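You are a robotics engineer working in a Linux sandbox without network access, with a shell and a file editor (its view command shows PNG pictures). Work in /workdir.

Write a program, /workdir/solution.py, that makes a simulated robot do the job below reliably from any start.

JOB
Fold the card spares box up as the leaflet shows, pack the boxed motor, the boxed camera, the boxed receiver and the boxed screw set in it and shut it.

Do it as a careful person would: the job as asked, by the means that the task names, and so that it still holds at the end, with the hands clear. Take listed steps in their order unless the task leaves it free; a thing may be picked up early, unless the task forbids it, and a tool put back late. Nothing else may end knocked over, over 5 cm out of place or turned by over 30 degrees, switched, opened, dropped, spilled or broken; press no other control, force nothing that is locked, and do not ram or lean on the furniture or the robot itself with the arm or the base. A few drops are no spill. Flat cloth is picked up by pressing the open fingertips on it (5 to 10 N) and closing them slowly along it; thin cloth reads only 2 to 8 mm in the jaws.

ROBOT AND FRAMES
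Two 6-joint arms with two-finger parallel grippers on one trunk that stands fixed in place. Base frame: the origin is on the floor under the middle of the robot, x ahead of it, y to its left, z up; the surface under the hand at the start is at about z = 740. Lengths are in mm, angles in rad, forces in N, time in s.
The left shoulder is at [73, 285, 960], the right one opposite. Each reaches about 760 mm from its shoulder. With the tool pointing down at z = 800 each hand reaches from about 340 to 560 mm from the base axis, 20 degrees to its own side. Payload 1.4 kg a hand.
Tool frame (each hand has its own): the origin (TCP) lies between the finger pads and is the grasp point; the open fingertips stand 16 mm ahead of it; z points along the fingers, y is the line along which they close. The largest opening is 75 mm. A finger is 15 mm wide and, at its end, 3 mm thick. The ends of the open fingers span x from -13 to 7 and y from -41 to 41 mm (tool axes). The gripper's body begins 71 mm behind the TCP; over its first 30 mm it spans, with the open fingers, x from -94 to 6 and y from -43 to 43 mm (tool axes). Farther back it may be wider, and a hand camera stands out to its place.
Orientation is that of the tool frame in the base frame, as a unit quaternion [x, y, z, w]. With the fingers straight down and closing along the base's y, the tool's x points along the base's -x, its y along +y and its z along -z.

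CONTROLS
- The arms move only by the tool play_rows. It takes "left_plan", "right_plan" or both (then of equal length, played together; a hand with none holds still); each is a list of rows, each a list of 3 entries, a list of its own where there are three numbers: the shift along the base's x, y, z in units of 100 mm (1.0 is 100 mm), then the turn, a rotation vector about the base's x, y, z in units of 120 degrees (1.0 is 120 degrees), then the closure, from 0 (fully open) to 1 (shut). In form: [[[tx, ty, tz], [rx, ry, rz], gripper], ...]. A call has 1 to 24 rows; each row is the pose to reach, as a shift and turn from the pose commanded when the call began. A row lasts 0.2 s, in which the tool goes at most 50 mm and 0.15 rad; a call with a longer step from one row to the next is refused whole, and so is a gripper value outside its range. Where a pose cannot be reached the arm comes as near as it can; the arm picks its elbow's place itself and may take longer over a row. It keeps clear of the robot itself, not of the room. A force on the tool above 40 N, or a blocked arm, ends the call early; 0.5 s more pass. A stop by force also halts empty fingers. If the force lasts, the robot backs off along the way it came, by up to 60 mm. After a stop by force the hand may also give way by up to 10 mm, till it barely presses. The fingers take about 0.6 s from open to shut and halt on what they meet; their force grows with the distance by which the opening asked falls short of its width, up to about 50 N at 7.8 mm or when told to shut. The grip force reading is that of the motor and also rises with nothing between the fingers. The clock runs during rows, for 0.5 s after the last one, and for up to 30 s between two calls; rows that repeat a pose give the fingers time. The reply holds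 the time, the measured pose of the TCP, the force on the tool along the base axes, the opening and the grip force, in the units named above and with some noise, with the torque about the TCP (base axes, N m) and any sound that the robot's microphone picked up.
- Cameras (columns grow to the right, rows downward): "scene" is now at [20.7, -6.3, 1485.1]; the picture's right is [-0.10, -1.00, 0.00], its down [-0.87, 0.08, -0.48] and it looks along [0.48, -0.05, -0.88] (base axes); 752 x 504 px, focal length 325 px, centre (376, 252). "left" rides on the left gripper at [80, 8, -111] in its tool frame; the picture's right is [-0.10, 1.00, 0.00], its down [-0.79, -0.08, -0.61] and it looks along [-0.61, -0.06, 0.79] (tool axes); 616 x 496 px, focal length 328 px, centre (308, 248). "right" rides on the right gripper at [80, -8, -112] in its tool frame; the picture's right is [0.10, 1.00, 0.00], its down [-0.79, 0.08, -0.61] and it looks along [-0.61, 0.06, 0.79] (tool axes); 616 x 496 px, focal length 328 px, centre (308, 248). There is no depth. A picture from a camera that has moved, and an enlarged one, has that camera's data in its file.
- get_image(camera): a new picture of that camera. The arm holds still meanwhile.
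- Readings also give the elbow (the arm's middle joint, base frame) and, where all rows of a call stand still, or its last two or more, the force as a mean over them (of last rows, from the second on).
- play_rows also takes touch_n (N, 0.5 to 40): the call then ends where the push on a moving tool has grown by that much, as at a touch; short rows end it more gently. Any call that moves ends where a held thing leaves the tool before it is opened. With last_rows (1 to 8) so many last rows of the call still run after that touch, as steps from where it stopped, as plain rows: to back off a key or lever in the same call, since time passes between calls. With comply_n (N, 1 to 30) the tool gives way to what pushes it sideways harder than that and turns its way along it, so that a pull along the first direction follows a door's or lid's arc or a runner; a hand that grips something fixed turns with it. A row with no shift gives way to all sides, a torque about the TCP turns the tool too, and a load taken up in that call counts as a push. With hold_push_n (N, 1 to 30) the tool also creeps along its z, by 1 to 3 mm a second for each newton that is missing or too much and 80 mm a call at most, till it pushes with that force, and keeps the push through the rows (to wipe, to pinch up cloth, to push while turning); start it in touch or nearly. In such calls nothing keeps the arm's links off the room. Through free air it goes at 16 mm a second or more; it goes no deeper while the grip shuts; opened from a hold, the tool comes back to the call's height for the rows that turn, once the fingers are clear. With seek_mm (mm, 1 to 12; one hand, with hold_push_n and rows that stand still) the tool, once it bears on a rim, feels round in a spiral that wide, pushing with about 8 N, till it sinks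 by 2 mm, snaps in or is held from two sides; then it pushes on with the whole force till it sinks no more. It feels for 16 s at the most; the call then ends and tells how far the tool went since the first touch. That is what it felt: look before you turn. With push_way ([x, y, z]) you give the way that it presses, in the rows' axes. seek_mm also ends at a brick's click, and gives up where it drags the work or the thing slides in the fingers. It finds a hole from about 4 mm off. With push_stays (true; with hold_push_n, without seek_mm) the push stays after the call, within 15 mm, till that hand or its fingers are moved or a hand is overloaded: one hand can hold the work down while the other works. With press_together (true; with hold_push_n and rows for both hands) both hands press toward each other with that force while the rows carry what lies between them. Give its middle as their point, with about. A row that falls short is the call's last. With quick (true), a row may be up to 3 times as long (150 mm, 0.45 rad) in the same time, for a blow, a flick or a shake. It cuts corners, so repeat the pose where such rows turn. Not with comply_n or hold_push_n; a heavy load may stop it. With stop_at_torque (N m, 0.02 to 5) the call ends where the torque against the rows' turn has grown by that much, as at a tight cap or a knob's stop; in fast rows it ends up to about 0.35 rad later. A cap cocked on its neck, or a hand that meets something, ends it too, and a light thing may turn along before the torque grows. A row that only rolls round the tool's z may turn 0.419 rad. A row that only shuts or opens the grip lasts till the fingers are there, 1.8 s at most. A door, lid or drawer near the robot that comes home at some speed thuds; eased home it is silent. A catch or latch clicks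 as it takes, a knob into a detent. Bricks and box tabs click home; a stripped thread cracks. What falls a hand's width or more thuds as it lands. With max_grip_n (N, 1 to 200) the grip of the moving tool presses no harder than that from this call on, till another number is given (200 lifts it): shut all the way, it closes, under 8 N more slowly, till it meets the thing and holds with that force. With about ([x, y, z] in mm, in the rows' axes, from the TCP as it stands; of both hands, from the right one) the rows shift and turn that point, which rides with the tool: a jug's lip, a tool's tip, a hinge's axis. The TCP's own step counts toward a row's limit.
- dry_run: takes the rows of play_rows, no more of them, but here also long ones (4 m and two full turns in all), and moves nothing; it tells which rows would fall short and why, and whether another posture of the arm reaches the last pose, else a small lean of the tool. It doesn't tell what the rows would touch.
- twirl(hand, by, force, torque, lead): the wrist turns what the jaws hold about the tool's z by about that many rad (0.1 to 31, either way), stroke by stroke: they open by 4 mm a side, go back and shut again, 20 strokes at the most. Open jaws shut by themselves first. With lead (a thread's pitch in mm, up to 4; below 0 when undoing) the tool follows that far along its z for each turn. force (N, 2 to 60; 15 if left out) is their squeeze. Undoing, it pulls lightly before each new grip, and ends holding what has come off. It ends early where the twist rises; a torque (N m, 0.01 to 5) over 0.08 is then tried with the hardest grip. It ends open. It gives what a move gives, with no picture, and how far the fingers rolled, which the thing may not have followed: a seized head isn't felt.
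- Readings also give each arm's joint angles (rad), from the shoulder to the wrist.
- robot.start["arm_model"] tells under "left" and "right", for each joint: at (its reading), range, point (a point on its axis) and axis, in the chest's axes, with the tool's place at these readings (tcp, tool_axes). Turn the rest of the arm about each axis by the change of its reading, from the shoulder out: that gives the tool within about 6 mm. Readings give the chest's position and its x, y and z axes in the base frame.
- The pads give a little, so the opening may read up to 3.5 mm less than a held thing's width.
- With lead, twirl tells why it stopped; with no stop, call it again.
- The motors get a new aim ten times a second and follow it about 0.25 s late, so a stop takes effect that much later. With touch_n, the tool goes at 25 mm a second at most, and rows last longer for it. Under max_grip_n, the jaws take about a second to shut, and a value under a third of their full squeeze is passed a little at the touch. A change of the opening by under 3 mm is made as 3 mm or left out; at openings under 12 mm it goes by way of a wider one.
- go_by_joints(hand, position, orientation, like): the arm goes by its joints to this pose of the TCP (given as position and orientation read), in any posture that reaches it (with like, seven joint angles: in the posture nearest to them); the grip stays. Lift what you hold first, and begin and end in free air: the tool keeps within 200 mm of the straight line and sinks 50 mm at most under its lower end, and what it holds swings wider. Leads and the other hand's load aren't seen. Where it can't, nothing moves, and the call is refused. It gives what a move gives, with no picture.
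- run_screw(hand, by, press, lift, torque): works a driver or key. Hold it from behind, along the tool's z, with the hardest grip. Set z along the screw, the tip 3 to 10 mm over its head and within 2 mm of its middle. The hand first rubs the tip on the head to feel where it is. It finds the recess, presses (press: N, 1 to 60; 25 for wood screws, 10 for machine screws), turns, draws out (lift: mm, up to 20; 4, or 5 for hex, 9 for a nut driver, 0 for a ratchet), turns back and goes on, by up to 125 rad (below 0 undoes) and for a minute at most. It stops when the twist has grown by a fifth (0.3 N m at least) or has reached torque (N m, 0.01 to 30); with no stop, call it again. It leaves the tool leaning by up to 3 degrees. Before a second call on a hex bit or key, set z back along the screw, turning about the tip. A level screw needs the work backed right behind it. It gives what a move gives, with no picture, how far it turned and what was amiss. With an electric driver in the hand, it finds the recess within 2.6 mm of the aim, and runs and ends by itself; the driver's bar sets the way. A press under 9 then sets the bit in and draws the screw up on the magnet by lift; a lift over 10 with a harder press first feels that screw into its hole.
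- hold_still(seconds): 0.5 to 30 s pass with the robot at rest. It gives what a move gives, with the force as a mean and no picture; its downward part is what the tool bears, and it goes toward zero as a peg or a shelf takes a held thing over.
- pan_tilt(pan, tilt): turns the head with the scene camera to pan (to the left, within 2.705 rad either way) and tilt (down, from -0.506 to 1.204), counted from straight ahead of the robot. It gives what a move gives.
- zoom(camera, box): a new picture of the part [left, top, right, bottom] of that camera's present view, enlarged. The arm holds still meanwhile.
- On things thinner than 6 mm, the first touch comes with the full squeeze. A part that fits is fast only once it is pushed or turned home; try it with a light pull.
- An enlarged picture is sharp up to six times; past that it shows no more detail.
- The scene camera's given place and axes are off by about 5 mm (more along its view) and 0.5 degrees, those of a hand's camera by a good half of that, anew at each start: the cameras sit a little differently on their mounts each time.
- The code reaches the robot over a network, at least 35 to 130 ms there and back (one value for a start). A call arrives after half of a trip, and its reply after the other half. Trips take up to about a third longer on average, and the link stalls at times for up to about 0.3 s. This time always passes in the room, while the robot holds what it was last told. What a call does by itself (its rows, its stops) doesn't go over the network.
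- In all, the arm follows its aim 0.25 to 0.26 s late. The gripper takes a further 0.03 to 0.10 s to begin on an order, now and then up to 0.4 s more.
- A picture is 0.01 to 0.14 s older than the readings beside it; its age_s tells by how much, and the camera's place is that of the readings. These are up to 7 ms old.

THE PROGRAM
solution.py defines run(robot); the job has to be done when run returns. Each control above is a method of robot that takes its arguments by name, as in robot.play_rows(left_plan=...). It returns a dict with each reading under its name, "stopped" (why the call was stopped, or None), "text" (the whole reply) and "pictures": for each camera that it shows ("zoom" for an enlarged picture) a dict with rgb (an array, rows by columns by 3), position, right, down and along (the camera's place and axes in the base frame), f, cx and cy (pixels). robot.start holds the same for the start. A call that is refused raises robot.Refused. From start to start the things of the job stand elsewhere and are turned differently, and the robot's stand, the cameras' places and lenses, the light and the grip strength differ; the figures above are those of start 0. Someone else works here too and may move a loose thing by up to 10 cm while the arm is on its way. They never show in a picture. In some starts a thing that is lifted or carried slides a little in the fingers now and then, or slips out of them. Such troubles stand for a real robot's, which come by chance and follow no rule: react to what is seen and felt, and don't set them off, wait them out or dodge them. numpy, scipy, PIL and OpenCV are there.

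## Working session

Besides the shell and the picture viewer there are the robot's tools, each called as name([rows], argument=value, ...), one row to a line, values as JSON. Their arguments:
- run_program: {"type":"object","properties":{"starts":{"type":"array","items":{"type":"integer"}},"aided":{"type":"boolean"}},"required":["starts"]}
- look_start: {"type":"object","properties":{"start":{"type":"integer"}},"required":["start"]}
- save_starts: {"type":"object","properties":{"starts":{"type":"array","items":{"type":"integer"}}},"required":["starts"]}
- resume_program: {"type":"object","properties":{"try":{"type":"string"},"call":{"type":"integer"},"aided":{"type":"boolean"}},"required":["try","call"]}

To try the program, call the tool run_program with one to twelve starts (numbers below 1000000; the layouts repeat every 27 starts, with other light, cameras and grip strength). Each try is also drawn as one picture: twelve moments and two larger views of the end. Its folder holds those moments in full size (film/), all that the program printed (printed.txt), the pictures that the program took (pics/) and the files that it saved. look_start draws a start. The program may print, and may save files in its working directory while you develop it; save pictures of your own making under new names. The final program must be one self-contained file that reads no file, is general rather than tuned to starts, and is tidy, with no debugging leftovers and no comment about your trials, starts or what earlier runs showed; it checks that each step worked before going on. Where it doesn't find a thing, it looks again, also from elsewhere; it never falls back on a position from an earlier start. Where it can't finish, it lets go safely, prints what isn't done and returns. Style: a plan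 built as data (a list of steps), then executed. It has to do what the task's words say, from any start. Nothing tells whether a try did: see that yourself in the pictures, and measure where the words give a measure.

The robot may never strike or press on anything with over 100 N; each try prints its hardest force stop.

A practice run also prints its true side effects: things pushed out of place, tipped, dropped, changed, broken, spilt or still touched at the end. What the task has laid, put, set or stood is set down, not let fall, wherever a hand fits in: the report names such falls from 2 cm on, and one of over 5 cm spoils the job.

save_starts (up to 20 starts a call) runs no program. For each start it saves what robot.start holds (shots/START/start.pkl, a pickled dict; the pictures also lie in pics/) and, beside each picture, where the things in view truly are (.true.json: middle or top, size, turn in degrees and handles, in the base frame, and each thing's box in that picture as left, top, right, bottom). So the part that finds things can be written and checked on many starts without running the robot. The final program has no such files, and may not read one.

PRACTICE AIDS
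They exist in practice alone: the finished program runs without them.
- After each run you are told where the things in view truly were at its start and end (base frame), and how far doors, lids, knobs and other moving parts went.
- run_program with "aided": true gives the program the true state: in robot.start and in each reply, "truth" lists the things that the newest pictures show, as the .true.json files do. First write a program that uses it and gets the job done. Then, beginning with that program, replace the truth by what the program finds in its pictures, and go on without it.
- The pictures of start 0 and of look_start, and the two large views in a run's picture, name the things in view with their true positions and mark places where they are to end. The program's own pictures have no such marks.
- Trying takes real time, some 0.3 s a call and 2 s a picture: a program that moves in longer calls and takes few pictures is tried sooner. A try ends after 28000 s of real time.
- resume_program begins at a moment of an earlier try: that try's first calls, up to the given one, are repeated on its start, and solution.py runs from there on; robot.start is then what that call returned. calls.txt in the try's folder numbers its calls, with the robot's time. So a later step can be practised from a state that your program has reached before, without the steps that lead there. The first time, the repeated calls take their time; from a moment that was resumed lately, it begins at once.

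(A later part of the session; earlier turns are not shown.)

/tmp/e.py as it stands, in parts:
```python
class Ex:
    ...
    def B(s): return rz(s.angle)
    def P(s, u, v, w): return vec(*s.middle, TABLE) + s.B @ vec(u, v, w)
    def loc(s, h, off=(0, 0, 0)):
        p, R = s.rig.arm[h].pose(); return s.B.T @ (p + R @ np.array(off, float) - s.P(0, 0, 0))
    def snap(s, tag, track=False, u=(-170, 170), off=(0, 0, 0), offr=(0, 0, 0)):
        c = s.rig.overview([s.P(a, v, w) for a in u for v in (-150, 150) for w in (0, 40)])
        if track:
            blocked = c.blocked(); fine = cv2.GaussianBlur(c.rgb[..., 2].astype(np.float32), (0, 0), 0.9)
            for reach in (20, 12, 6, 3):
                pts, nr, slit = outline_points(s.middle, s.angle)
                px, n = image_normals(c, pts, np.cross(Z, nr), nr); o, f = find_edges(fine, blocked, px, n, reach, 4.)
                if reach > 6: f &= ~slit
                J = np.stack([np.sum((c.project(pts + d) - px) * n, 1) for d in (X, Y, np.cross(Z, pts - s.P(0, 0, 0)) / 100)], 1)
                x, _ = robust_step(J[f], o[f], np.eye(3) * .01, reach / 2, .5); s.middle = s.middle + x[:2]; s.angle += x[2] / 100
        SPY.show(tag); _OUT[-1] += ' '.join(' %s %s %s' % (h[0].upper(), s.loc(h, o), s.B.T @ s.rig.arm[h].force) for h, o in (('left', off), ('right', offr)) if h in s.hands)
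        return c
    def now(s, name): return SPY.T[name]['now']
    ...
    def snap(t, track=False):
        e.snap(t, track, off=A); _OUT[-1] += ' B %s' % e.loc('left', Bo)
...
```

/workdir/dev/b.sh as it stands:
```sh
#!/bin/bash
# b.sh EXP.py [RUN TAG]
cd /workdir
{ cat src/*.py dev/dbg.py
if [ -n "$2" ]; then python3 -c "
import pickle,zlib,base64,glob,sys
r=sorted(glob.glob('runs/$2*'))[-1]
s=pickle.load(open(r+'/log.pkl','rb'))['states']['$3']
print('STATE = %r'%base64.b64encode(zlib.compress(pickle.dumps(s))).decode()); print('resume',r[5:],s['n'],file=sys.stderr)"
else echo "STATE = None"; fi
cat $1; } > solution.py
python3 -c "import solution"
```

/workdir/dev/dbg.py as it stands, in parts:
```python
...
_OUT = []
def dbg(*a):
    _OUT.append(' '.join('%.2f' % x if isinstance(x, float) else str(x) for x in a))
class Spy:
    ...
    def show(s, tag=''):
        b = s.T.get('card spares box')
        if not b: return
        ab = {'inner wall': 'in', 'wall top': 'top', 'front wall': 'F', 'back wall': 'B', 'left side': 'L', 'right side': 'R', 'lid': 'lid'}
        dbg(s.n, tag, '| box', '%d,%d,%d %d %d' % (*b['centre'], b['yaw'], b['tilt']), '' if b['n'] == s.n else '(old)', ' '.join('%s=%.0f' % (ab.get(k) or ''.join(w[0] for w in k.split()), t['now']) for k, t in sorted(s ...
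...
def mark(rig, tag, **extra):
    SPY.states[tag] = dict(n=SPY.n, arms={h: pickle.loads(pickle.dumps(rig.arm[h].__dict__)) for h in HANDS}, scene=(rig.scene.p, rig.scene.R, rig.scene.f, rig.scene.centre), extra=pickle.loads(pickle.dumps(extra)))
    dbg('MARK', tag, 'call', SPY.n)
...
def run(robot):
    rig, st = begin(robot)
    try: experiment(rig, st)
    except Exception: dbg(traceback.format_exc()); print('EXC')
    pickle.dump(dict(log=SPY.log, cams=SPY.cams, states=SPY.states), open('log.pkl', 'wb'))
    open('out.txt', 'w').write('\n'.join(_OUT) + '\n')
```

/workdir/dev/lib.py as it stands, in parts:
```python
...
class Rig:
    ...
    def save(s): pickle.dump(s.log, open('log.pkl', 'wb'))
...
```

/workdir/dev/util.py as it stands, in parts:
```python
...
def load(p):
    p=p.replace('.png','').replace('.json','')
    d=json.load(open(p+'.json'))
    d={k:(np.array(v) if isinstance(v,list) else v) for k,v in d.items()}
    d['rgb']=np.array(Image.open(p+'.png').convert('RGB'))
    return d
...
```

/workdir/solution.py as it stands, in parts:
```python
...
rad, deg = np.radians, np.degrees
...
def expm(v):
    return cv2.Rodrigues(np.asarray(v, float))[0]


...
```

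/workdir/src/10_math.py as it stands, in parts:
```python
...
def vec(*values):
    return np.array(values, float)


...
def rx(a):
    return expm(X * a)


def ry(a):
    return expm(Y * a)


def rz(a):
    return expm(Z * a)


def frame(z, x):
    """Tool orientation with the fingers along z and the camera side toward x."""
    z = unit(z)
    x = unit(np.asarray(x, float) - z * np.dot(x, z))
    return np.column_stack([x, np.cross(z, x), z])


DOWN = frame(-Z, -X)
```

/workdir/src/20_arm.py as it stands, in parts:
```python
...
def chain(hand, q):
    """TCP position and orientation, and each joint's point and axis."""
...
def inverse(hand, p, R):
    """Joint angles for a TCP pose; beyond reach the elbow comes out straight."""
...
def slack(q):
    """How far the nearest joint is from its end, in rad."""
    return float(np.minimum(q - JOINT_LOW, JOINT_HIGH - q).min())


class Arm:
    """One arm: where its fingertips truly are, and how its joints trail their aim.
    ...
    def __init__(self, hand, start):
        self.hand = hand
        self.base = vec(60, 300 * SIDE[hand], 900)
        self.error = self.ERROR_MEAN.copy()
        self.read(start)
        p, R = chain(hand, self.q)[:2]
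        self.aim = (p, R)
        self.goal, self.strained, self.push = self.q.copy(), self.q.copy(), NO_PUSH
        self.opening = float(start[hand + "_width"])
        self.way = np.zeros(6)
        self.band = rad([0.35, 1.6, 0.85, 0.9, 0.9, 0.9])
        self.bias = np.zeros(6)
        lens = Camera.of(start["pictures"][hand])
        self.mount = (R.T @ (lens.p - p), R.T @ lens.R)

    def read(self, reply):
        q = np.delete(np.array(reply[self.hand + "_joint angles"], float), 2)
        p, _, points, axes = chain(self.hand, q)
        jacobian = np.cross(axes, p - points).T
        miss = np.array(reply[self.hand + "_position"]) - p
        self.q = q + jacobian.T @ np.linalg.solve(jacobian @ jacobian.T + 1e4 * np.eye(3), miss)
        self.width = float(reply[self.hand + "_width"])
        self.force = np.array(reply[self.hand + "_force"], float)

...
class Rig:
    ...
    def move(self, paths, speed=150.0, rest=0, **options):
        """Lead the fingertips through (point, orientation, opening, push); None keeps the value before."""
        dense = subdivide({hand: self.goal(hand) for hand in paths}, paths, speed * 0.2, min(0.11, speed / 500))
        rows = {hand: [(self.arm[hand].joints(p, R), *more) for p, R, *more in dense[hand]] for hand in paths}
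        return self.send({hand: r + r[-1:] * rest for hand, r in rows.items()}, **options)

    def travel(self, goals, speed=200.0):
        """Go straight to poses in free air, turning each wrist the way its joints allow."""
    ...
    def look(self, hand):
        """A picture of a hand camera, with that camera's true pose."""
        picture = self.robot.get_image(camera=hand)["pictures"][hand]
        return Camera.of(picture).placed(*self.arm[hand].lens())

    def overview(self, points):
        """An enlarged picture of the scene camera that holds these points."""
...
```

resume_program(try="006_start1", call=37, aided=true)

```text
start 1: the program ran to its end; ended at 75 s after 3 calls; force stops 0; side effects: spares box is still touched; picture: runs/015_start1/film.png
truly, at the start (base frame, mm): card spares box middle [364.0, 94.0, 741.0], turned -83.0 degrees; boxed motor middle [292.0, -143.0, 759.0], turned -96.0 degrees; card spares box inside top [366.0, 94.0, 743.0], turned -83.0 degrees; boxed camera middle [289.0, -233.0, 758.0], turned -88.0 degrees; boxed receiver middle [384.0, -148.0, 754.0], turned -96.0 degrees; boxed screw set middle [381.0, -238.0, 755.0], turned -88.0 degrees; card spares box right front ear middle [277.0, -36.0, 741.0], turned to -0.0 degrees (shut 90.0, open 0.0); card spares box front wall middle [266.0, 82.0, 741.0], turned to -0.0 degrees (shut 90.0, open 0.0); card spares box wall top middle [240.0, 79.0, 741.0], turned to -0.0 degrees (shut 90.0, open 0.0); card spares box inner wall middle [215.0, 76.0, 741.0], turned to 0.0 degrees (shut 90.0, open 0.0); card spares box right side middle [378.0, -24.0, 741.0], turned to 0.0 degrees (shut 90.0, open 0.0); card spares box left front ear middle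 [249.0, 200.0, 741.0], turned to -0.0 degrees (shut 90.0, open 0.0); order tray middle [337.0, -191.0, 745.0], turned -92.0 degrees; card spares box left side middle [350.0, 212.0, 741.0], turned to 0.0 degrees (shut 90.0, open 0.0); card spares box right back ear middle [476.0, -12.0, 741.0], turned to 0.0 degrees (shut 90.0, open 0.0); card spares box back wall middle [463.0, 106.0, 741.0], turned to -0.0 degrees (shut 90.0, open 0.0)
truly, at the end (base frame, mm): card spares box middle [364.0, 94.0, 741.0], turned -83.0 degrees; boxed motor middle [292.0, -143.0, 759.0], turned -96.0 degrees; card spares box inside top [366.0, 94.0, 743.0], turned -83.0 degrees; boxed camera middle [289.0, -233.0, 758.0], turned -88.0 degrees; boxed receiver middle [384.0, -148.0, 754.0], turned -96.0 degrees; boxed screw set middle [381.0, -238.0, 755.0], turned -88.0 degrees; card spares box right side middle [378.0, -24.0, 741.0], turned to 0.0 degrees (shut 90.0, open 0.0); card spares box left side middle [350.0, 212.0, 741.0], turned to 0.0 degrees (shut 90.0, open 0.0); card spares box front wall middle [266.0, 82.0, 741.0], turned to 0.0 degrees (shut 90.0, open 0.0); card spares box right front ear middle [277.0, -36.0, 741.0], turned to 0.0 degrees (shut 90.0, open 0.0); card spares box wall top middle [240.0, 79.0, 741.0], turned to 0.0 degrees (shut 90.0, open 0.0); card spares box left back ear middle [448.0, 224.0, 741.0], turned to 0.0 degrees (shut 90.0, open 0.0); card spares box inner wall middle [215.0, 76.0, 741.0], turned to 0.0 degrees (shut 90.0, open 0.0); card spares box left front ear middle [249.0, 200.0, 742.0], turned to -0.0 degrees (shut 90.0, open 0.0); card spares box back wall middle [463.0, 106.0, 741.0], turned to 0.0 degrees (shut 90.0, open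 0.0); card spares box right back ear middle [476.0, -12.0, 741.0], turned to 0.0 degrees (shut 90.0, open 0.0)
truly, parts that move: card spares box right front ear turns from 90 (shut) to 0 (open) degrees: -0 at the start, -0 to -0 on the way, 0 at the end; card spares box front wall turns from 90 (shut) to 0 (open) degrees: -0 at the start, -0 to -0 on the way, 0 at the end; card spares box wall top turns from 90 (shut) to 0 (open) degrees: -0 at the start, -0 to -0 on the way, 0 at the end; card spares box inner wall turns from 90 (shut) to 0 (open) degrees: 0 at the start, 0 to 0 on the way, 0 at the end; card spares box right side turns from 90 (shut) to 0 (open) degrees: 0 at the start, 0 to 0 on the way, 0 at the end; card spares box left front ear turns from 90 (shut) to 0 (open) degrees: -0 at the start, -0 to -0 on the way, -0 at the end; card spares box left side turns from 90 (shut) to 0 (open) degrees: 0 at the start, 0 to 0 on the way, 0 at the end; card spares box right back ear turns from 90 (shut) to 0 (open) degrees: 0 at the start, 0 to 0 on the way, 0 at the end
EXC
```

```bash
cd /workdir; dev/o
```

```text
== 015_start1
40 held | box 364,94,741 -83 0   L [ -0.1 158.3  58.3] [-0.7  0.3  1. ]  R [-34.6 -40.1   2.2] [ 0.2 -0.8 19.1]
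Traceback (most recent call last):
  File "solution.py", line 599, in run
    try: experiment(rig, st)
         ~~~~~~~~~~^^^^^^^^^
  File "solution.py", line 637, in experiment
    rig.travel({'left': F(A, 150, 25, -8)})
    ~~~~~~~~~~^^^^^^^^^^^^^^^^^^^^^^^^^^^^^
  File "solution.py", line 248, in travel
    for hand, (p, R, opening) in goals.items():
              ^^^^^^^^^^^^^^^
ValueError: too many values to unpack (expected 3)
```

```bash
cd /workdir; sed -i 's/for hand, (p, R, opening) in goals.items():/for hand, (p, R, opening, *_) in goals.items():/' src/20_arm.py
cat > dev/smoke.py <<'EOF'
"""kinematic smoke test of solution.py (resume builds): exceptions and joint limits"""
import sys, os, pickle, json, numpy as np
sys.path.insert(0, '/workdir'); os.chdir('/tmp')
import solution as S
class Fake:
    class Refused(Exception): pass
    def __init__(s):
        s.start = pickle.load(open('/workdir/shots/1/start.pkl', 'rb')); s.n = 0; s.rows = 0; s.warned = set()
        st = pickle.loads(S.zlib.decompress(S.base64.b64decode(S.STATE))) if S.STATE else None
        s.aim = {h: st['arms'][h]['aim'] if st else S.Arm(h, s.start).aim for h in S.HANDS}; s.w = {h: 0. for h in S.HANDS}; s.n = st['n'] if st else 0
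    def reply(s):
        r = dict(stopped=None, text='', pictures={}, t=0.)
        for h in S.HANDS:
            q = S.inverse(h, *s.aim[h]); r.update({h + '_joint angles': np.insert(q, 2, 0), h + '_position': S.chain(h, q)[0], h + '_width': s.w[h], h + '_force': [0, 0, 0], h + '_torque': [0, 0, 0], h + '_finger_force': 0})
        return r
    def play_rows(s, **k):
        s.n += 1
        for h in S.HANDS:
            p0, R0 = s.aim[h]
            for d, w, g in k.get(h + '_plan', []):
                s.aim[h] = (p0 + 100 * np.array(d), S.expm(np.array(w) * S.rad(120)) @ R0); s.w[h] = 75 * (1 - g); s.rows += 1
                q = S.inverse(h, *s.aim[h])
                if S.slack(q) < .03 and (s.n, h) not in s.warned: s.warned.add((s.n, h)); print('LIMIT call', s.n, h, np.round(S.deg(q)), np.round(s.aim[h][0]))
        return s.reply()
    def hold_still(s, **k): s.n += 1; return s.reply()
    def get_image(s, camera): s.n += 1; return dict(text='', pictures={camera: s.start['pictures'][camera]})
    def zoom(s, camera, box): s.n += 1; return dict(text='', pictures={'zoom': s.start['pictures'][camera]})
if hasattr(S, 'Ex'):
    S.Ex.now = lambda s, name: 45.
    S.Ex.track = lambda s, c: None
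f = Fake(); S.run(f)
t = open('/tmp/out.txt').read()
print(t[t.index('Traceback'):] if 'Traceback' in t else 'smoke ok', f.n, 'calls', f.rows, 'rows')
EOF
python3 - <<'EOF'
s=open('/workdir/dev/x.py').read()
a=s.index("        if track:"); b=s.index("        SPY.show(tag)")
body=s[a:b].split('\n',1)[1]
s=s[:a]+"        if track: s.track(c)\n"+s[b:]+"    def track(s, c):\n"+''.join(l[4:]+'\n' for l in body.splitlines())
s=s.replace("SPY.show(tag); _OUT[-1]","dbg(); SPY.show(tag); _OUT[-1]")
open('/workdir/dev/x.py','w').write(s)
s=open('/workdir/dev/dbg.py').read()
s=s.replace("'\\n'.join(_OUT)","'\\n'.join(l for l in _OUT if l)")
open('/workdir/dev/dbg.py','w').write(s)
EOF
cat > dev/go <<'EOF'
#!/bin/bash
# go EXP [RUN TAG]: build with Ex helper and smoke test
cd /workdir; cat dev/x.py $1 > /tmp/e.py; dev/b.sh /tmp/e.py $2 $3 && python3 dev/smoke.py
EOF
chmod +x dev/go; dev/go dev/e4.py 006 cal
```

```text
smoke ok 82 calls 209 rowsresume 006_start1 37
```

resume_program(try="006_start1", call=37, aided=true)

```text
start 1: the program ran to its end; ended at 90 s after 21 calls; force stops 0; side effects: spares box is still touched; picture: runs/016_start1/film.png
truly, at the start (base frame, mm): card spares box middle [364.0, 94.0, 741.0], turned -83.0 degrees; boxed motor middle [292.0, -143.0, 759.0], turned -96.0 degrees; card spares box inside top [366.0, 94.0, 743.0], turned -83.0 degrees; boxed camera middle [289.0, -233.0, 758.0], turned -88.0 degrees; boxed receiver middle [384.0, -148.0, 754.0], turned -96.0 degrees; boxed screw set middle [381.0, -238.0, 755.0], turned -88.0 degrees; card spares box right front ear middle [277.0, -36.0, 741.0], turned to -0.0 degrees (shut 90.0, open 0.0); card spares box front wall middle [266.0, 82.0, 741.0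], turned to -0.0 degrees (shut 90.0, open 0.0); card spares box wall top middle [240.0, 79.0, 741.0], turned to -0.0 degrees (shut 90.0, open 0.0); card spares box inner wall middle [215.0, 76.0, 741.0], turned to 0.0 degrees (shut 90.0, open 0.0); card spares box right side middle [378.0, -24.0, 741.0], turned to 0.0 degrees (shut 90.0, open 0.0); card spares box left front ear middle [249.0, 200.0, 741.0], turned to -0.0 degrees (shut 90.0, open 0.0); order tray middle [337.0, -191.0, 745.0], turned -92.0 degrees; card spares box left side middle [350.0, 212.0, 741.0], turned to 0.0 degrees (shut 90.0, open 0.0); card spares box right back ear middle [476.0, -12.0, 741.0], turned to 0.0 degrees (shut 90.0, open 0.0); card spares box back wall middle [463.0, 106.0, 741.0], turned to -0.0 degrees (shut 90.0, open 0.0)
truly, at the end (base frame, mm): card spares box middle [365.0, 93.0, 741.0], turned -83.0 degrees; boxed motor middle [292.0, -143.0, 759.0], turned -96.0 degrees; card spares box inside top [366.0, 93.0, 743.0], turned -83.0 degrees; boxed camera middle [289.0, -233.0, 758.0], turned -88.0 degrees; boxed receiver middle [384.0, -148.0, 754.0], turned -96.0 degrees; boxed screw set middle [381.0, -238.0, 755.0], turned -88.0 degrees; card spares box left side middle [351.0, 211.0, 742.0], turned to 0.1 degrees (shut 90.0, open 0.0); card spares box right side middle [378.0, -25.0, 742.0], turned to 0.0 degrees (shut 90.0, open 0.0); card spares box front wall middle [266.0, 82.0, 742.0], turned to 0.0 degrees (shut 90.0, open 0.0); card spares box left back ear middle [449.0, 223.0, 742.0], turned to 0.0 degrees (shut 90.0, open 0.0); card spares box right front ear middle [277.0, -37.0, 742.0], turned to 0.0 degrees (shut 90.0, open 0.0); card spares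 box wall top middle [240.0, 79.0, 742.0], turned to -0.0 degrees (shut 90.0, open 0.0); card spares box inner wall middle [215.0, 76.0, 742.0], turned to -0.0 degrees (shut 90.0, open 0.0); card spares box left front ear middle [250.0, 200.0, 742.0], turned to 0.0 degrees (shut 90.0, open 0.0); card spares box back wall middle [463.0, 105.0, 741.0], turned to 0.0 degrees (shut 90.0, open 0.0); card spares box right back ear middle [476.0, -14.0, 742.0], turned to 0.0 degrees (shut 90.0, open 0.0)
truly, parts that move: card spares box right front ear turns from 90 (shut) to 0 (open) degrees: -0 at the start, -0 to -0 on the way, 0 at the end; card spares box front wall turns from 90 (shut) to 0 (open) degrees: -0 at the start, -0 to -0 on the way, 0 at the end; card spares box wall top turns from 90 (shut) to 0 (open) degrees: -0 at the start, -0 to -0 on the way, -0 at the end; card spares box inner wall turns from 90 (shut) to 0 (open) degrees: 0 at the start, 0 to 0 on the way, -0 at the end; card spares box right side turns from 90 (shut) to 0 (open) degrees: 0 at the start, 0 to 0 on the way, 0 at the end; card spares box left front ear turns from 90 (shut) to 0 (open) degrees: -0 at the start, -0 to -0 on the way, 0 at the end; card spares box left side turns from 90 (shut) to 0 (open) degrees: 0 at the start, 0 to 0.1 on the way, 0.1 at the end; card spares box right back ear turns from 90 (shut) to 0 (open) degrees: 0 at the start, 0 to 0 on the way, 0 at the end
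```

```bash
cd /workdir; dev/o
```

```text
== 016_start1
40 held | box 364,94,741 -83 0   L [  0.2 158.   58.9] [-0.5  0.3  1.2]  R [-34.9 -40.5   2.1] [-0.4 -1.3 19.3]
43 push | box 364,94,741 -83 0   L [ 52.3 142.6   0.9] [-0.5  7.6  0.3] B [ -7.3 149.5   0.9]
46 roll | box 365,93,741 -83 0   L [ 52.1 122.7  15.3] [ 2.3  1.1 -1.9] B [ -6.7 130.9   6.6]
49 yaw | box 365,93,741 -83 0   L [ 56.7 110.4  23.4] [ 3.4  0.5 -1.5] B [ -2.5 107.4  14.2]
52 pitch | box 365,93,741 -83 0   L [ 45.1 119.2  26.5] [-2.2 -0.8  0.6] B [-14.3 115.7  19. ]
55 in | box 365,93,741 -83 0   L [ 54.9 109.2  35.3] [-2.2 -0.8  0.7] B [ -5.1 110.2  33.6]
57 up | box 365,93,741 -83 0   L [ 53.1 104.8  43.9] [ 1.2  1.2 -1.5] B [ -6.9 105.9  42.9]
```

```bash
cd /workdir; ls runs/016*/pics | grep png | tr '\n' ' '; python3 - <<'EOF'
from PIL import Image
import glob
fs=sorted(glob.glob('/workdir/runs/016*/pics/*left.png'))
W=Image.new('RGB',(1500,500))
W.paste(Image.open(fs[0]),(0,0))
W.paste(Image.open(fs[0]).crop((180,160,460,320)).resize((875,500),Image.LANCZOS),(620,0))
W.save('/workdir/pics/m.png')
EOF
```

```text
052_zoom.png 056_zoom.png 057_left.png 059_zoom.png 060_left.png 062_zoom.png 063_left.png 066_zoom.png 067_left.png 069_zoom.png 071_zoom.png 072_left.png 
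```

View /workdir/pics/m.png

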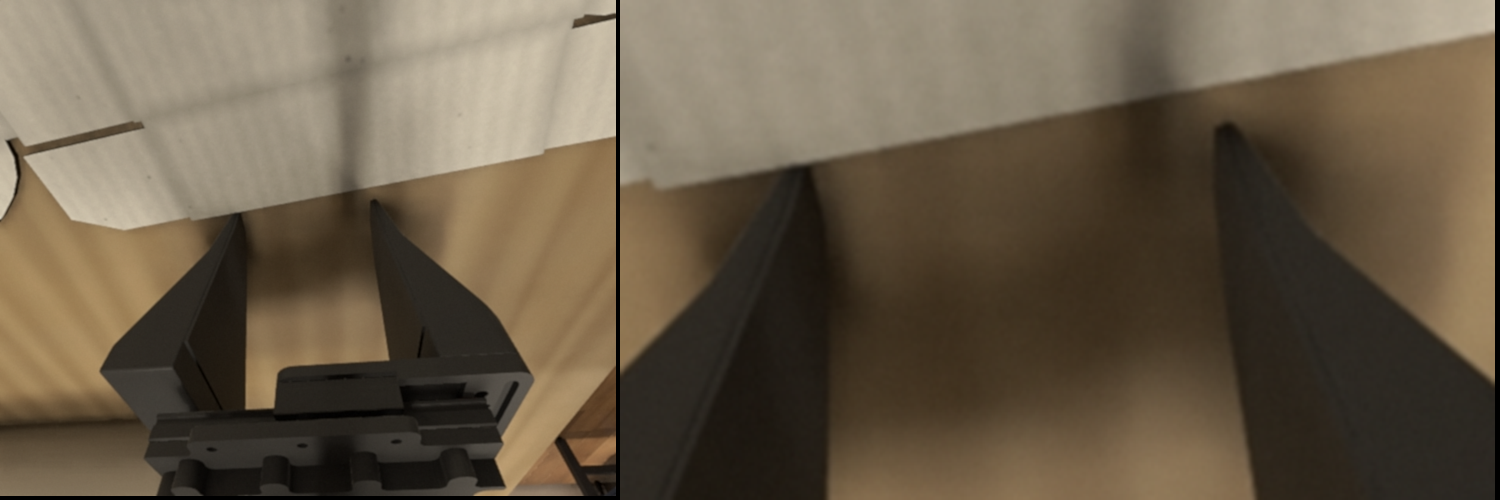

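```bash
cd /workdir; cat > dev/e4.py <<'EOF'
def experiment(rig, st):
    e = Ex(rig, st); P = e.P; e.hands = []
    def F(off, v, w, yaw=0, roll=0, pitch=0, f=(0, 0), o=57.):
        R = e.B @ rz(rad(yaw)) @ ry(rad(roll)) @ rx(-rad(pitch)) @ frame(-Z, -Y)
        return (P(-off[1] - 15, v, w) - R @ off, R, o, e.B @ vec(0, -f[0], f[1]))
    A, C = vec(6, -30, 0), vec(6, 0, 0)
    for hv, hf, trials in ((-40, 18, ((A, -8, 0, 8), (A, -8, -8, 8), (C, 0, 0, 8), (C, 0, 0, 4))), (-92, 10, ((A, -8, 0, 4), (A, -8, 8, 4), (C, 0, 0, 4)))):
        Rr = e.B @ frame(vec(0, .3, -1), -X)
        rig.travel({'right': (P(10, hv, 30), Rr, 0.), 'left': (P(0, 160, 60), e.B @ frame(-Z, -Y), 57.)})
        rig.move({'right': [(P(10, hv, 4), Rr, 0.), (P(10, hv, 4), Rr, 0., -hf * Z)]}, 25)
        for off, yaw, pitch, push in trials:
            o = 57. if off is A else 0.
            rig.travel({'left': F(off, 170, 45, yaw, 0, pitch, o=o)}); e.snap('hold %d %s pitch %d push %d' % (hv, 'A' if o else 'C', pitch, push), True)
            rig.travel({'left': F(off, 150, 25, yaw, 0, pitch, o=o)})
            rig.move({'left': [F(off, v, 0, yaw, 0, pitch, f, o) for v, f in ((149, (0, 0)), (149, (0, -2)), (142, (2, -2)), (142, (push, -2)))]}, 15)
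            row = []
            for w in (0, 2, 4, 6, 8, 11, 14, 18, 24, 30):
                if w: rig.move({'left': [F(off, 142, w, yaw, 0, pitch, (push, 0), o)]}, 15)
                rig.overview([P(0, 0, 0), P(0, 150, 0)]); p = e.loc('left', off); f = e.B.T @ rig.arm['left'].force
                row.append('%.0f,%.1f:%.0f/%d(%.0f,%.0f)' % (p[1], p[2], SPY.T.get('left side', {}).get('now', -9), SPY.T.get('left side', {}).get('centre', [0, 0, 0])[2] - 741, f[1], f[2]))
                if p[1] < 136: break
            dbg('   ', *row)
            rig.move({'left': [F(off, 150, w + 5, yaw, 0, pitch, o=o)]}, 40)
        rig.move({'right': [(P(10, hv, 4), Rr, 0.), (P(10, hv, 30), Rr, 0.)]}, 40)
EOF
dev/go dev/e4.py 006 cal
```

```text
smoke ok 85 calls 301 rowsresume 006_start1 37
```

resume_program(try="006_start1", call=37, aided=true)

```text
start 1: the program ran to its end; ended at 182 s after 124 calls; force stops 0; side effects: none; picture: runs/017_start1/film.png
truly, at the start (base frame, mm): card spares box middle [364.0, 94.0, 741.0], turned -83.0 degrees; boxed motor middle [292.0, -143.0, 759.0], turned -96.0 degrees; card spares box inside top [366.0, 94.0, 743.0], turned -83.0 degrees; boxed camera middle [289.0, -233.0, 758.0], turned -88.0 degrees; boxed receiver middle [384.0, -148.0, 754.0], turned -96.0 degrees; boxed screw set middle [381.0, -238.0, 755.0], turned -88.0 degrees; card spares box right front ear middle [277.0, -36.0, 741.0], turned to -0.0 degrees (shut 90.0, open 0.0); card spares box front wall middle [266.0, 82.0, 741.0], turned to -0.0 degrees (shut 90.0, open 0.0); card spares box wall top middle [240.0, 79.0, 741.0], turned to -0.0 degrees (shut 90.0, open 0.0); card spares box inner wall middle [215.0, 76.0,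 741.0], turned to 0.0 degrees (shut 90.0, open 0.0); card spares box right side middle [378.0, -24.0, 741.0], turned to 0.0 degrees (shut 90.0, open 0.0); card spares box left front ear middle [249.0, 200.0, 741.0], turned to -0.0 degrees (shut 90.0, open 0.0); order tray middle [337.0, -191.0, 745.0], turned -92.0 degrees; card spares box left side middle [350.0, 212.0, 741.0], turned to 0.0 degrees (shut 90.0, open 0.0); card spares box right back ear middle [476.0, -12.0, 741.0], turned to 0.0 degrees (shut 90.0, open 0.0); card spares box back wall middle [463.0, 106.0, 741.0], turned to -0.0 degrees (shut 90.0, open 0.0)
truly, at the end (base frame, mm): card spares box middle [365.0, 92.0, 742.0], turned -83.0 degrees; boxed motor middle [292.0, -143.0, 759.0], turned -96.0 degrees; card spares box inside top [366.0, 92.0, 743.0], turned -83.0 degrees; boxed camera middle [289.0, -233.0, 758.0], turned -88.0 degrees; boxed receiver middle [384.0, -148.0, 754.0], turned -96.0 degrees; boxed screw set middle [381.0, -238.0, 755.0], turned -88.0 degrees; card spares box right side middle [379.0, -26.0, 742.0], turned to 1.3 degrees (shut 90.0, open 0.0); card spares box left side middle [351.0, 211.0, 742.0], turned to 1.0 degrees (shut 90.0, open 0.0); card spares box left front ear middle [250.0, 198.0, 742.0], turned to 0.8 degrees (shut 90.0, open 0.0); card spares box right back ear middle [477.0, -14.0, 742.0], turned to 0.0 degrees (shut 90.0, open 0.0); card spares box right front ear middle [278.0, -38.0, 742.0], turned to 0.0 degrees (shut 90.0, open 0.0); card spares box left back ear middle [449.0, 222.0, 742.0], turned to 0.4 degrees (shut 90.0, open 0.0); card spares box back wall middle [463.0, 104.0, 742.0], turned to 0.1 degrees (shut 90.0, open 0.0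); card spares box front wall middle [266.0, 81.0, 742.0], turned to 0.3 degrees (shut 90.0, open 0.0); card spares box wall top middle [240.0, 78.0, 742.0], turned to -0.0 degrees (shut 90.0, open 0.0); card spares box right lid wing middle [572.0, 7.0, 742.0], turned to 0.8 degrees (shut 90.0, open 0.0)
truly, parts that move: card spares box right front ear turns from 90 (shut) to 0 (open) degrees: -0 at the start, -0 to -0 on the way, 0 at the end; card spares box front wall turns from 90 (shut) to 0 (open) degrees: -0 at the start, -0 to 1 on the way, 0.3 at the end; card spares box wall top turns from 90 (shut) to 0 (open) degrees: -0 at the start, -0 to -0 on the way, -0 at the end; card spares box inner wall turns from 90 (shut) to 0 (open) degrees: 0 at the start, 0 to 0 on the way, -0 at the end; card spares box right side turns from 90 (shut) to 0 (open) degrees: 0 at the start, 0 to 6.6 on the way, 1.3 at the end; card spares box left front ear turns from 90 (shut) to 0 (open) degrees: -0 at the start, -0 to 1 on the way, 0.8 at the end; card spares box left side turns from 90 (shut) to 0 (open) degrees: 0 at the start, 0 to 12.7 on the way, 1 at the end; card spares box right back ear turns from 90 (shut) to 0 (open) degrees: 0 at the start, 0 to 0 on the way, 0 at the end
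```

```bash
cd /workdir; dev/o
```

```text
== 017_start1
41 hold -40 A pitch 0 push 8 | box 364,94,741 -83 0  
    143,0.6:-0/0(9,4) 143,1.1:1/1(7,-3) 143,2.5:2/1(7,-3) 142,4.4:5/2(7,-4) 142,6.4:7/3(7,-4) 142,8.4:10/4(6,-4) 111,25.4:-0/0(-0,-2)
59 hold -40 A pitch -8 push 8 | box 364,94,741 -83 0  
    143,0.8:-0/0(8,-1) 143,1.4:1/1(7,-2) 143,2.6:2/1(7,-3) 142,5.0:5/3(8,-4) 142,6.7:7/3(6,-3) 142,8.3:10/4(7,-4) 141,11.0:13/5(6,-5) 108,29.5:0/1(0,-1)
79 hold -40 C pitch 0 push 8 | box 364,93,741 -83 0  
    143,0.4:-0/0(10,1) 143,1.5:1/1(9,-2) 143,3.5:3/2(8,-3) 143,5.0:4/2(7,-3) 117,15.3:1/1(-1,-2)
93 hold -40 C pitch 0 push 4 | box 364,93,741 -83 0  L=1
    142,0.4:1/1(5,1) 142,0.8:2/1(4,-3) 142,4.4:1/1(6,-2) 125,10.9:1/1(-0,-2)
108 hold -92 A pitch 0 push 4 | box 364,93,741 -83 0  L=1
    142,0.8:1/1(5,2) 142,0.9:1/1(4,-3) 142,3.6:1/4(5,-3) 142,5.3:1/5(4,-3) 142,7.1:1/7(3,-3) 142,10.7:1/10(3,-3) 142,12.9:1/12(3,-3) 142,17.5:2/16(4,-3) 141,23.1:2/21(4,-4) 140,29.0:2/26(3,-4)
132 hold -92 A pitch 8 push 4 | box 364,93,741 -83 0  lfe=1 L=1 R=1
    148,2.2:1/1(11,11) 141,3.0:1/1(5,-2) 141,3.2:1/1(4,-2) 129,9.5:1/1(1,-2)
144 hold -92 C pitch 0 push 4 | box 365,92,741 -83 0  lfe=1 L=1 R=1
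    142,0.5:0/1(7,6) 142,0.8:0/1(5,-2) 142,2.7:0/3(5,-2) 142,4.9:1/5(4,-2) 142,6.9:1/7(4,-2) 142,8.8:1/8(2,-3) 127,18.2:1/1(0,-2)
```

```bash
cd /workdir
cat > dev/e4.py <<'EOF'
def experiment(rig, st):
    e = Ex(rig, st); P = e.P; e.hands = ['left']
    def H(lean, f, w=4, near=False):
        R = e.B @ rx(rad(lean)) @ DOWN; off = vec(0, 39 if near else -39, 0)
        return (P(10, 0 if near else -78, w) - R @ off, R, 75., -f * Z)
    A, Bo = vec(6, -30, 0), vec(6, 30, 0)
    def F(off, v, w, yaw=0, roll=0, pitch=0, f=(0, 0)):
        R = e.B @ rz(rad(yaw)) @ ry(rad(roll)) @ rx(-rad(pitch)) @ frame(-Z, -Y)
        return (P(-off[1] - 0, v, w) - R @ off, R, 57., e.B @ vec(0, -f[0], f[1]))
    def arc(a, r, pitch, f=4): return F(vec(6, 0, 0), 96.5 + r * np.cos(rad(a)), r * np.sin(rad(a)) + 1, 0, 0, pitch, (f * np.sin(rad(a)), f * np.cos(rad(a))))
    def snap(t, track=False):
        e.snap(t, track, off=A); _OUT[-1] += ' B %s z%s' % (e.loc('left', Bo), SPY.T.get('left side', {}).get('centre', [0, 0, 0])[2] - 741)
    rig.travel({'right': H(12, 0, 30), 'left': F(A, 150, 40, -8, 0, -4)})
    rig.move({'right': [H(12, 0), H(12, 9)]}, 25)
    rig.travel({'left': F(A, 150, 15, -8, 0, -4)})
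    rig.move({'left': [F(A, v, 0, -8, 0, -4, f) for v, f in ((149, (0, 0)), (149, (0, -2)), (142, (2, -2)), (142, (5, -2)))]}, 15); snap('push')
    rig.move({'left': [F(A, 142, 7, -8, -6.7, -4, f=(5, 0)), F(A, 142, 15, -8, -14, -4, f=(5, 0))]}, 20); snap('roll'); rig.look('left')
    rig.move({'left': [F(A, 142, 15, 0, -14, 0, f=(4, 0)), F(Bo, 142, 0.5, 8, -14, 0, f=(3, 0))]}, 25); snap('yaw'); rig.look('left')
    rig.move({'left': [F(Bo, 142, 1.5, 5, 0, 0, f=(3, 0)), F(Bo, 142, 1.5, 0, 0, 0, f=(3, 0))]}, 25); snap('level')
    rig.move({'left': [F(Bo, 133, 7, 0, 0, 35, f=(3, 0))]}, 25); snap('pitch'); rig.look('left')
    mark(rig, 'under', middle=e.middle, angle=e.angle)
    rig.move({'right': [H(4, 9), H(0, 15), H(-4, 22, near=True)]}, 25); snap('hold')
    rig.move({'left': [F(Bo, 128, 14, 0, 0, 35, f=(6, 4))]}, 25); snap('up'); rig.look('left')
    if e.now('left side') < 12: return
    for a in (45, 60, 90, 115, 135, 150):
        rig.move({'left': [arc(b, 34, 35, 6) for b in np.linspace(30, a, 6)]}, 40); snap('at %d' % a)
        rig.move({'left': [arc(b, 34, 35, 0) for b in np.linspace(a, 30, 6)] + [F(Bo, 130, 8, 0, 0, 35)]}, 40); snap('released')
        if a == 90: rig.robot.hold_still(seconds=20); snap('20 s')
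    rig.robot.hold_still(seconds=30); snap('30 s')
EOF
dev/go dev/e4.py 006 cal
```

```text
smoke ok 86 calls 220 rowsresume 006_start1 37
```

resume_program(try="006_start1", call=37, aided=true)

```text
start 1: the program ran to its end; ended at 92 s after 21 calls; force stops 0; side effects: spares box is still touched; picture: runs/018_start1/film.png
truly, at the start (base frame, mm): card spares box middle [364.0, 94.0, 741.0], turned -83.0 degrees; boxed motor middle [292.0, -143.0, 759.0], turned -96.0 degrees; card spares box inside top [366.0, 94.0, 743.0], turned -83.0 degrees; boxed camera middle [289.0, -233.0, 758.0], turned -88.0 degrees; boxed receiver middle [384.0, -148.0, 754.0], turned -96.0 degrees; boxed screw set middle [381.0, -238.0, 755.0], turned -88.0 degrees; card spares box right front ear middle [277.0, -36.0, 741.0], turned to -0.0 degrees (shut 90.0, open 0.0); card spares box front wall middle [266.0, 82.0, 741.0], turned to -0.0 degrees (shut 90.0, open 0.0); card spares box wall top middle [240.0, 79.0, 741.0], turned to -0.0 degrees (shut 90.0, open 0.0); card spares box inner wall middle [215.0, 76.0, 741.0], turned to 0.0 degrees (shut 90.0, open 0.0); card spares box right side middle [378.0, -24.0, 741.0], turned to 0.0 degrees (shut 90.0, open 0.0); card spares box left front ear middle [249.0, 200.0, 741.0], turned to -0.0 degrees (shut 90.0, open 0.0); order tray middle [337.0, -191.0, 745.0], turned -92.0 degrees; card spares box left side middle [350.0, 212.0, 741.0], turned to 0.0 degrees (shut 90.0, open 0.0); card spares box right back ear middle [476.0, -12.0, 741.0], turned to 0.0 degrees (shut 90.0, open 0.0); card spares box back wall middle [463.0, 106.0, 741.0], turned to -0.0 degrees (shut 90.0, open 0.0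)
truly, at the end (base frame, mm): card spares box middle [364.0, 93.0, 741.0], turned -83.0 degrees; boxed motor middle [292.0, -143.0, 759.0], turned -96.0 degrees; card spares box inside top [366.0, 93.0, 743.0], turned -83.0 degrees; card spares box left side middle [350.0, 211.0, 741.0], turned to 0.0 degrees (shut 90.0, open 0.0); card spares box right side middle [379.0, -25.0, 742.0], turned to 0.0 degrees (shut 90.0, open 0.0); card spares box back wall middle [463.0, 105.0, 741.0], turned to 0.0 degrees (shut 90.0, open 0.0); card spares box left front ear middle [249.0, 199.0, 742.0], turned to 0.0 degrees (shut 90.0, open 0.0); card spares box left back ear middle [448.0, 223.0, 742.0], turned to 0.0 degrees (shut 90.0, open 0.0); card spares box front wall middle [266.0, 81.0, 742.0], turned to 0.0 degrees (shut 90.0, open 0.0); card spares box right back ear middle [477.0, -13.0, 742.0], turned to 0.0 degrees (shut 90.0, open 0.0); card spares box right front ear middle [278.0, -37.0, 742.0], turned to 0.0 degrees (shut 90.0, open 0.0); card spares box wall top middle [240.0, 78.0, 742.0], turned to -0.0 degrees (shut 90.0, open 0.0); card spares box inner wall middle [215.0, 75.0, 742.0], turned to -0.0 degrees (shut 90.0, open 0.0); card spares box lid middle [556.0, 116.0, 741.0], turned to -0.0 degrees (shut 90.0, open 0.0); card spares box right lid wing middle [572.0, 8.0, 742.0], turned to 0.0 degrees (shut 90.0, open 0.0); card spares box left lid wing middle [546.0, 225.0, 741.0], turned to -0.0 degrees (shut 90.0, open 0.0)
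truly, parts that move: card spares box right front ear turns from 90 (shut) to 0 (open) degrees: -0 at the start, -0 to -0 on the way, 0 at the end; card spares box front wall turns from 90 (shut) to 0 (open) degrees: -0 at the start, -0 to -0 on the way, 0 at the end; card spares box wall top turns from 90 (shut) to 0 (open) degrees: -0 at the start, -0 to -0 on the way, -0 at the end; card spares box inner wall turns from 90 (shut) to 0 (open) degrees: 0 at the start, 0 to 0 on the way, -0 at the end; card spares box right side turns from 90 (shut) to 0 (open) degrees: 0 at the start, 0 to 0 on the way, 0 at the end; card spares box left front ear turns from 90 (shut) to 0 (open) degrees: -0 at the start, -0 to -0 on the way, 0 at the end; card spares box left side turns from 90 (shut) to 0 (open) degrees: 0 at the start, 0 to 1.8 on the way, 0 at the end; card spares box right back ear turns from 90 (shut) to 0 (open) degrees: 0 at the start, 0 to 0 on the way, 0 at the end
```

```bash
cd /workdir; dev/o
```

```text
== 018_start1
42 push | box 364,94,741 -83 0   L [ 32.7 142.1   1.1] [-2.3  6.   0.9] B [-26.8 149.7   0.8] z1.0
44 roll | box 364,93,741 -83 0  L=2 L [ 27.6 134.1  16.5] [ 2.6  2.9 -1.7] B [-30.3 141.9   2.6] z1.0
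47 yaw | box 364,93,741 -83 0   L [ 27.5 148.9  15.5] [ 2.3  3.3 -1.1] B [-30.3 142.    0.9] z0.0
50 level | box 364,93,741 -83 0   L [ 30.4 141.4   0.9] [-2.3  2.8 -0.2] B [-29.6 141.7   0.9] z1.0
52 pitch | box 364,93,741 -83 0   L [ 29.7 133.2   8.8] [-2.9  1.4  2.7] B [-30.3 133.    9.7] z0.0
MARK under call 53
55 hold | box 364,93,741 -83 0   L [ 30.  129.9  12.4] [-1.  -0.1  1.7] B [-30.  129.9  12.9] z0.0
57 up | box 364,93,741 -83 0   L [ 26.4 109.7  33.3] [ 1.6  0.8 -1.3] B [-33.6 110.6  33.5] z0.0
```

```bash
cd /workdir; cat > dev/e4.py <<'EOF'
def experiment(rig, st):
    e = Ex(rig, st); P = e.P; e.hands = ['left']
    def H(lean, f, w=4, near=False):
        R = e.B @ rx(rad(lean)) @ DOWN; off = vec(0, 39 if near else -39, 0)
        return (P(30, -7 if near else -85, w) - R @ off, R, 75., -f * Z)
    A, Bo = vec(6, -39, 0), vec(6, 39, 0)
    def F(off, v, w, yaw=0, roll=0, pitch=0, f=(0, 0)):
        R = e.B @ rz(rad(yaw)) @ ry(rad(roll)) @ rx(-rad(pitch)) @ frame(-Z, -Y)
        return (P(-off[1] - 0, v, w) - R @ off, R, 75., e.B @ vec(0, -f[0], f[1]))
    def arc(a, r, pitch, f=4): return F(vec(6, 0, 0), 96.5 + r * np.cos(rad(a)), r * np.sin(rad(a)) + 1, 0, 0, pitch, (f * np.sin(rad(a)), f * np.cos(rad(a))))
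    def z(): return SPY.T.get('left side', {}).get('centre', [0, 0, 0])[2] - 741
    def snap(t, track=False):
        e.snap(t, track, off=A); _OUT[-1] += ' B %s z%s' % (e.loc('left', Bo), z())
    rig.travel({'right': H(15, 0, 30), 'left': F(A, 150, 40, -8, 0, -4)})
    rig.move({'right': [H(15, 0), H(15, 12)]}, 25)
    for push in (6, 9, 4):
        rig.travel({'left': F(A, 150, 15, -8, 0, -4)}); snap('try', True)
        rig.move({'left': [F(A, v, 0, -8, 0, -4, f) for v, f in ((149, (0, 0)), (149, (0, -2)), (142, (2, -2)), (142, (push, -2)))]}, 15); snap('push')
        rig.move({'left': [F(A, 141.5, 18, -8, 0, -4, f=(push, 0))]}, 20); snap('lift')
        for roll in (-3, -6, -9):
            if z() < 8: break
            rig.move({'left': [F(A, 141.5, 18, -8, roll, -4, f=(push, 0))]}, 10); snap('roll')
        if z() >= 8:
            rig.move({'left': [F(A, 141.5, 18, 0, -9, -4, f=(push, 0)), F(Bo, 141.5, 6, 6, -9, -4, f=(push, 0))]}, 15); snap('yaw'); rig.look('left')
        if z() >= 8: break
        rig.move({'left': [F(A, 150, 25, -8, 0, -4)]}, 40)
    else: return
    rig.move({'left': [F(Bo, 141.5, 6, 6, 0, 0, f=(5, 0)), F(Bo, 141.5, 6, 0, 0, 0, f=(5, 0))]}, 25); snap('level')
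    rig.move({'left': [F(Bo, 133, 8, 0, 0, 35, f=(3, 0))]}, 25); snap('pitch'); rig.look('left')
    mark(rig, 'under', middle=e.middle, angle=e.angle)
    rig.move({'right': [H(4, 12), H(0, 15), H(-4, 22, near=True)]}, 25); snap('hold')
    rig.move({'left': [F(Bo, 128, 14, 0, 0, 35, f=(6, 4))]}, 25); snap('up'); rig.look('left')
    if e.now('left side') < 12: return
    for a in (45, 60, 90, 115, 135, 150):
        rig.move({'left': [arc(b, 34, 35, 6) for b in np.linspace(30, a, 6)]}, 40); snap('at %d' % a)
        rig.move({'left': [arc(b, 34, 35, 0) for b in np.linspace(a, 30, 6)] + [F(Bo, 130, 8, 0, 0, 35)]}, 40); snap('released')
        if a == 90: rig.robot.hold_still(seconds=20); snap('20 s')
    rig.robot.hold_still(seconds=30); snap('30 s')
EOF
dev/go dev/e4.py 006 cal
```

```text
smoke ok 60 calls 119 rowsresume 006_start1 37
```

resume_program(try="006_start1", call=37, aided=true)

```text
start 1: the program ran to its end; ended at 116 s after 47 calls; force stops 0; side effects: spares box is still touched; picture: runs/019_start1/film.png
truly, at the start (base frame, mm): card spares box middle [364.0, 94.0, 741.0], turned -83.0 degrees; boxed motor middle [292.0, -143.0, 759.0], turned -96.0 degrees; card spares box inside top [366.0, 94.0, 743.0], turned -83.0 degrees; boxed camera middle [289.0, -233.0, 758.0], turned -88.0 degrees; boxed receiver middle [384.0, -148.0, 754.0], turned -96.0 degrees; boxed screw set middle [381.0, -238.0, 755.0], turned -88.0 degrees; card spares box right front ear middle [277.0, -36.0, 741.0], turned to -0.0 degrees (shut 90.0, open 0.0); card spares box front wall middle [266.0, 82.0, 741.0], turned to -0.0 degrees (shut 90.0, open 0.0); card spares box wall top middle [240.0, 79.0, 741.0], turned to -0.0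 degrees (shut 90.0, open 0.0); card spares box inner wall middle [215.0, 76.0, 741.0], turned to 0.0 degrees (shut 90.0, open 0.0); card spares box right side middle [378.0, -24.0, 741.0], turned to 0.0 degrees (shut 90.0, open 0.0); card spares box left front ear middle [249.0, 200.0, 741.0], turned to -0.0 degrees (shut 90.0, open 0.0); order tray middle [337.0, -191.0, 745.0], turned -92.0 degrees; card spares box left side middle [350.0, 212.0, 741.0], turned to 0.0 degrees (shut 90.0, open 0.0); card spares box right back ear middle [476.0, -12.0, 741.0], turned to 0.0 degrees (shut 90.0, open 0.0); card spares box back wall middle [463.0, 106.0, 741.0], turned to -0.0 degrees (shut 90.0, open 0.0)
truly, at the end (base frame, mm): card spares box middle [366.0, 91.0, 741.0], turned -84.0 degrees; boxed motor middle [292.0, -143.0, 759.0], turned -96.0 degrees; card spares box inside top [367.0, 91.0, 743.0], turned -84.0 degrees; boxed camera middle [289.0, -233.0, 758.0], turned -88.0 degrees; boxed receiver middle [384.0, -148.0, 754.0], turned -96.0 degrees; card spares box left side middle [353.0, 210.0, 742.0], turned to 0.9 degrees (shut 90.0, open 0.0); card spares box right side middle [378.0, -27.0, 742.0], turned to 1.1 degrees (shut 90.0, open 0.0); card spares box back wall middle [464.0, 102.0, 742.0], turned to 0.3 degrees (shut 90.0, open 0.0); card spares box right back ear middle [476.0, -16.0, 742.0], turned to 0.0 degrees (shut 90.0, open 0.0); card spares box left back ear middle [451.0, 220.0, 742.0], turned to 0.0 degrees (shut 90.0, open 0.0); card spares box left front ear middle [251.0, 199.0, 742.0], turned to -0.1 degrees (shut 90.0, open 0.0); card spares box front wall middle [267.0, 81.0, 742.0], turned to 0.1 degrees (shut 90.0, open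 0.0); card spares box right front ear middle [277.0, -38.0, 742.0], turned to 0.0 degrees (shut 90.0, open 0.0); card spares box wall top middle [241.0, 78.0, 742.0], turned to -0.1 degrees (shut 90.0, open 0.0); card spares box lid middle [558.0, 112.0, 742.0], turned to -0.3 degrees (shut 90.0, open 0.0); card spares box right lid wing middle [572.0, 4.0, 742.0], turned to 0.4 degrees (shut 90.0, open 0.0)
truly, parts that move: card spares box right front ear turns from 90 (shut) to 0 (open) degrees: -0 at the start, -0 to -0 on the way, 0 at the end; card spares box front wall turns from 90 (shut) to 0 (open) degrees: -0 at the start, -0 to 0.5 on the way, 0.1 at the end; card spares box wall top turns from 90 (shut) to 0 (open) degrees: -0 at the start, -0.1 to -0 on the way, -0.1 at the end; card spares box inner wall turns from 90 (shut) to 0 (open) degrees: 0 at the start, 0 to 0 on the way, 0 at the end; card spares box right side turns from 90 (shut) to 0 (open) degrees: 0 at the start, 0 to 3.4 on the way, 1.1 at the end; card spares box left front ear turns from 90 (shut) to 0 (open) degrees: -0 at the start, -0.1 to -0 on the way, -0.1 at the end; card spares box left side turns from 90 (shut) to 0 (open) degrees: 0 at the start, 0 to 5.1 on the way, 0.9 at the end; card spares box right back ear turns from 90 (shut) to 0 (open) degrees: 0 at the start, 0 to 0 on the way, 0 at the end
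```

```bash
cd /workdir; dev/o
```

```text
== 019_start1
41 try | box 364,94,741 -83 0   L [ 39.5 150.7  14.1] [0.7 0.6 1.7] B [-37.8 161.1  13.9] z1.0
43 push | box 364,94,741 -83 0   L [ 40.3 142.4   0.8] [-3.8  7.3  1. ] B [-37.2 151.6   0.8] z1.0
45 lift | box 364,94,747 -83 3  B=1 L=5 R=3 L [ 41.  141.4  16.9] [ 0.   5.7 -3. ] B [-36.5 150.3  17. ] z14.0
47 roll | box 364,93,747 -83 3  B=1 L=5 R=3 L [ 40.4 141.4  17.3] [ 3.   5.7 -2.4] B [-37.  150.2  13.6] z14.0
49 roll | box 365,93,747 -83 3  B=1 L=5 R=3 L [ 40.5 141.3  18.1] [ 2.6  4.3 -1.4] B [-36.5 149.8   9.8] z15.0
51 roll | box 365,93,747 -83 3  B=1 L=5 R=3 L [ 40.6 141.1  18.5] [ 2.8  5.1 -2.9] B [-36.  149.6   6.3] z15.0
53 yaw | box 365,93,741 -83 0  L=1 R=1 L [ 41.7 124.5  25.2] [ 2.3 -0.3 -2.2] B [-35.  118.5  12.4] z1.0
57 try | box 365,93,741 -83 0  L=1 R=1 L [ 37.5 151.8  14.3] [ 0.5 -1.1  1.6] B [-39.8 162.7  14.6] z1.0
59 push | box 365,93,741 -84 0  R=1 L [ 39.6 142.8   0.4] [-1.9  8.4 -0.4] B [-37.9 151.8   0.8] z1.0
61 lift | box 365,93,747 -84 3  B=1 L=5 R=3 L [ 40.5 141.1  16.7] [-0.6  7.2 -3.2] B [-37.1 149.4  16.8] z14.0
63 roll | box 365,92,747 -84 3  B=1 L=5 R=3 L [ 39.9 140.9  17.4] [ 2.8  7.1 -1.4] B [-37.5 149.2  13.3] z15.0
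65 roll | box 365,92,747 -84 3  B=1 L=5 R=3 L [ 40.  141.   16.8] [ 2.7  7.4 -2.3] B [-37.2 149.3   8.9] z14.0
67 roll | box 365,92,747 -84 3  B=1 L=5 R=3 L [ 39.8 140.5  18.1] [ 2.7  7.  -2.7] B [-36.9 148.5   6.3] z15.0
69 yaw | box 365,92,741 -84 0  L=1 R=1 L [ 44.8 109.8  30.6] [ 2.7 -0.4 -1.9] B [-31.8 104.8  17. ] z1.0
73 try | box 365,92,741 -84 0  L=1 R=1 L [ 38.1 153.2  15.1] [ 0.3 -0.9  2.8] B [-39.1 164.4  14.9] z1.0
75 push | box 365,92,741 -84 0  R=1 L [ 40.1 142.3   0.6] [-2.1  5.3  3.1] B [-37.2 152.7   0.5] z1.0
77 lift | box 366,91,747 -84 3  B=1 L=4 R=3 L [ 40.5 141.4  17. ] [ 1.2  4.  -3.1] B [-36.9 151.   17.1] z14.0
79 roll | box 366,91,747 -84 3  B=1 L=4 R=3 L [ 40.  141.5  16.9] [ 3.3  4.2 -1.5] B [-37.3 150.9  12.7] z14.0
81 roll | box 366,91,747 -84 3  B=1 L=4 R=3 L [ 39.6 141.4  17.7] [ 3.7  2.7 -2.6] B [-37.4 150.8   9.6] z14.0
83 roll | box 366,91,741 -84 0  L=1 R=1 L [ 39.6 140.6  17.7] [ 2.4  0.1 -1.2] B [-37.  150.    5.8] z1.0
```

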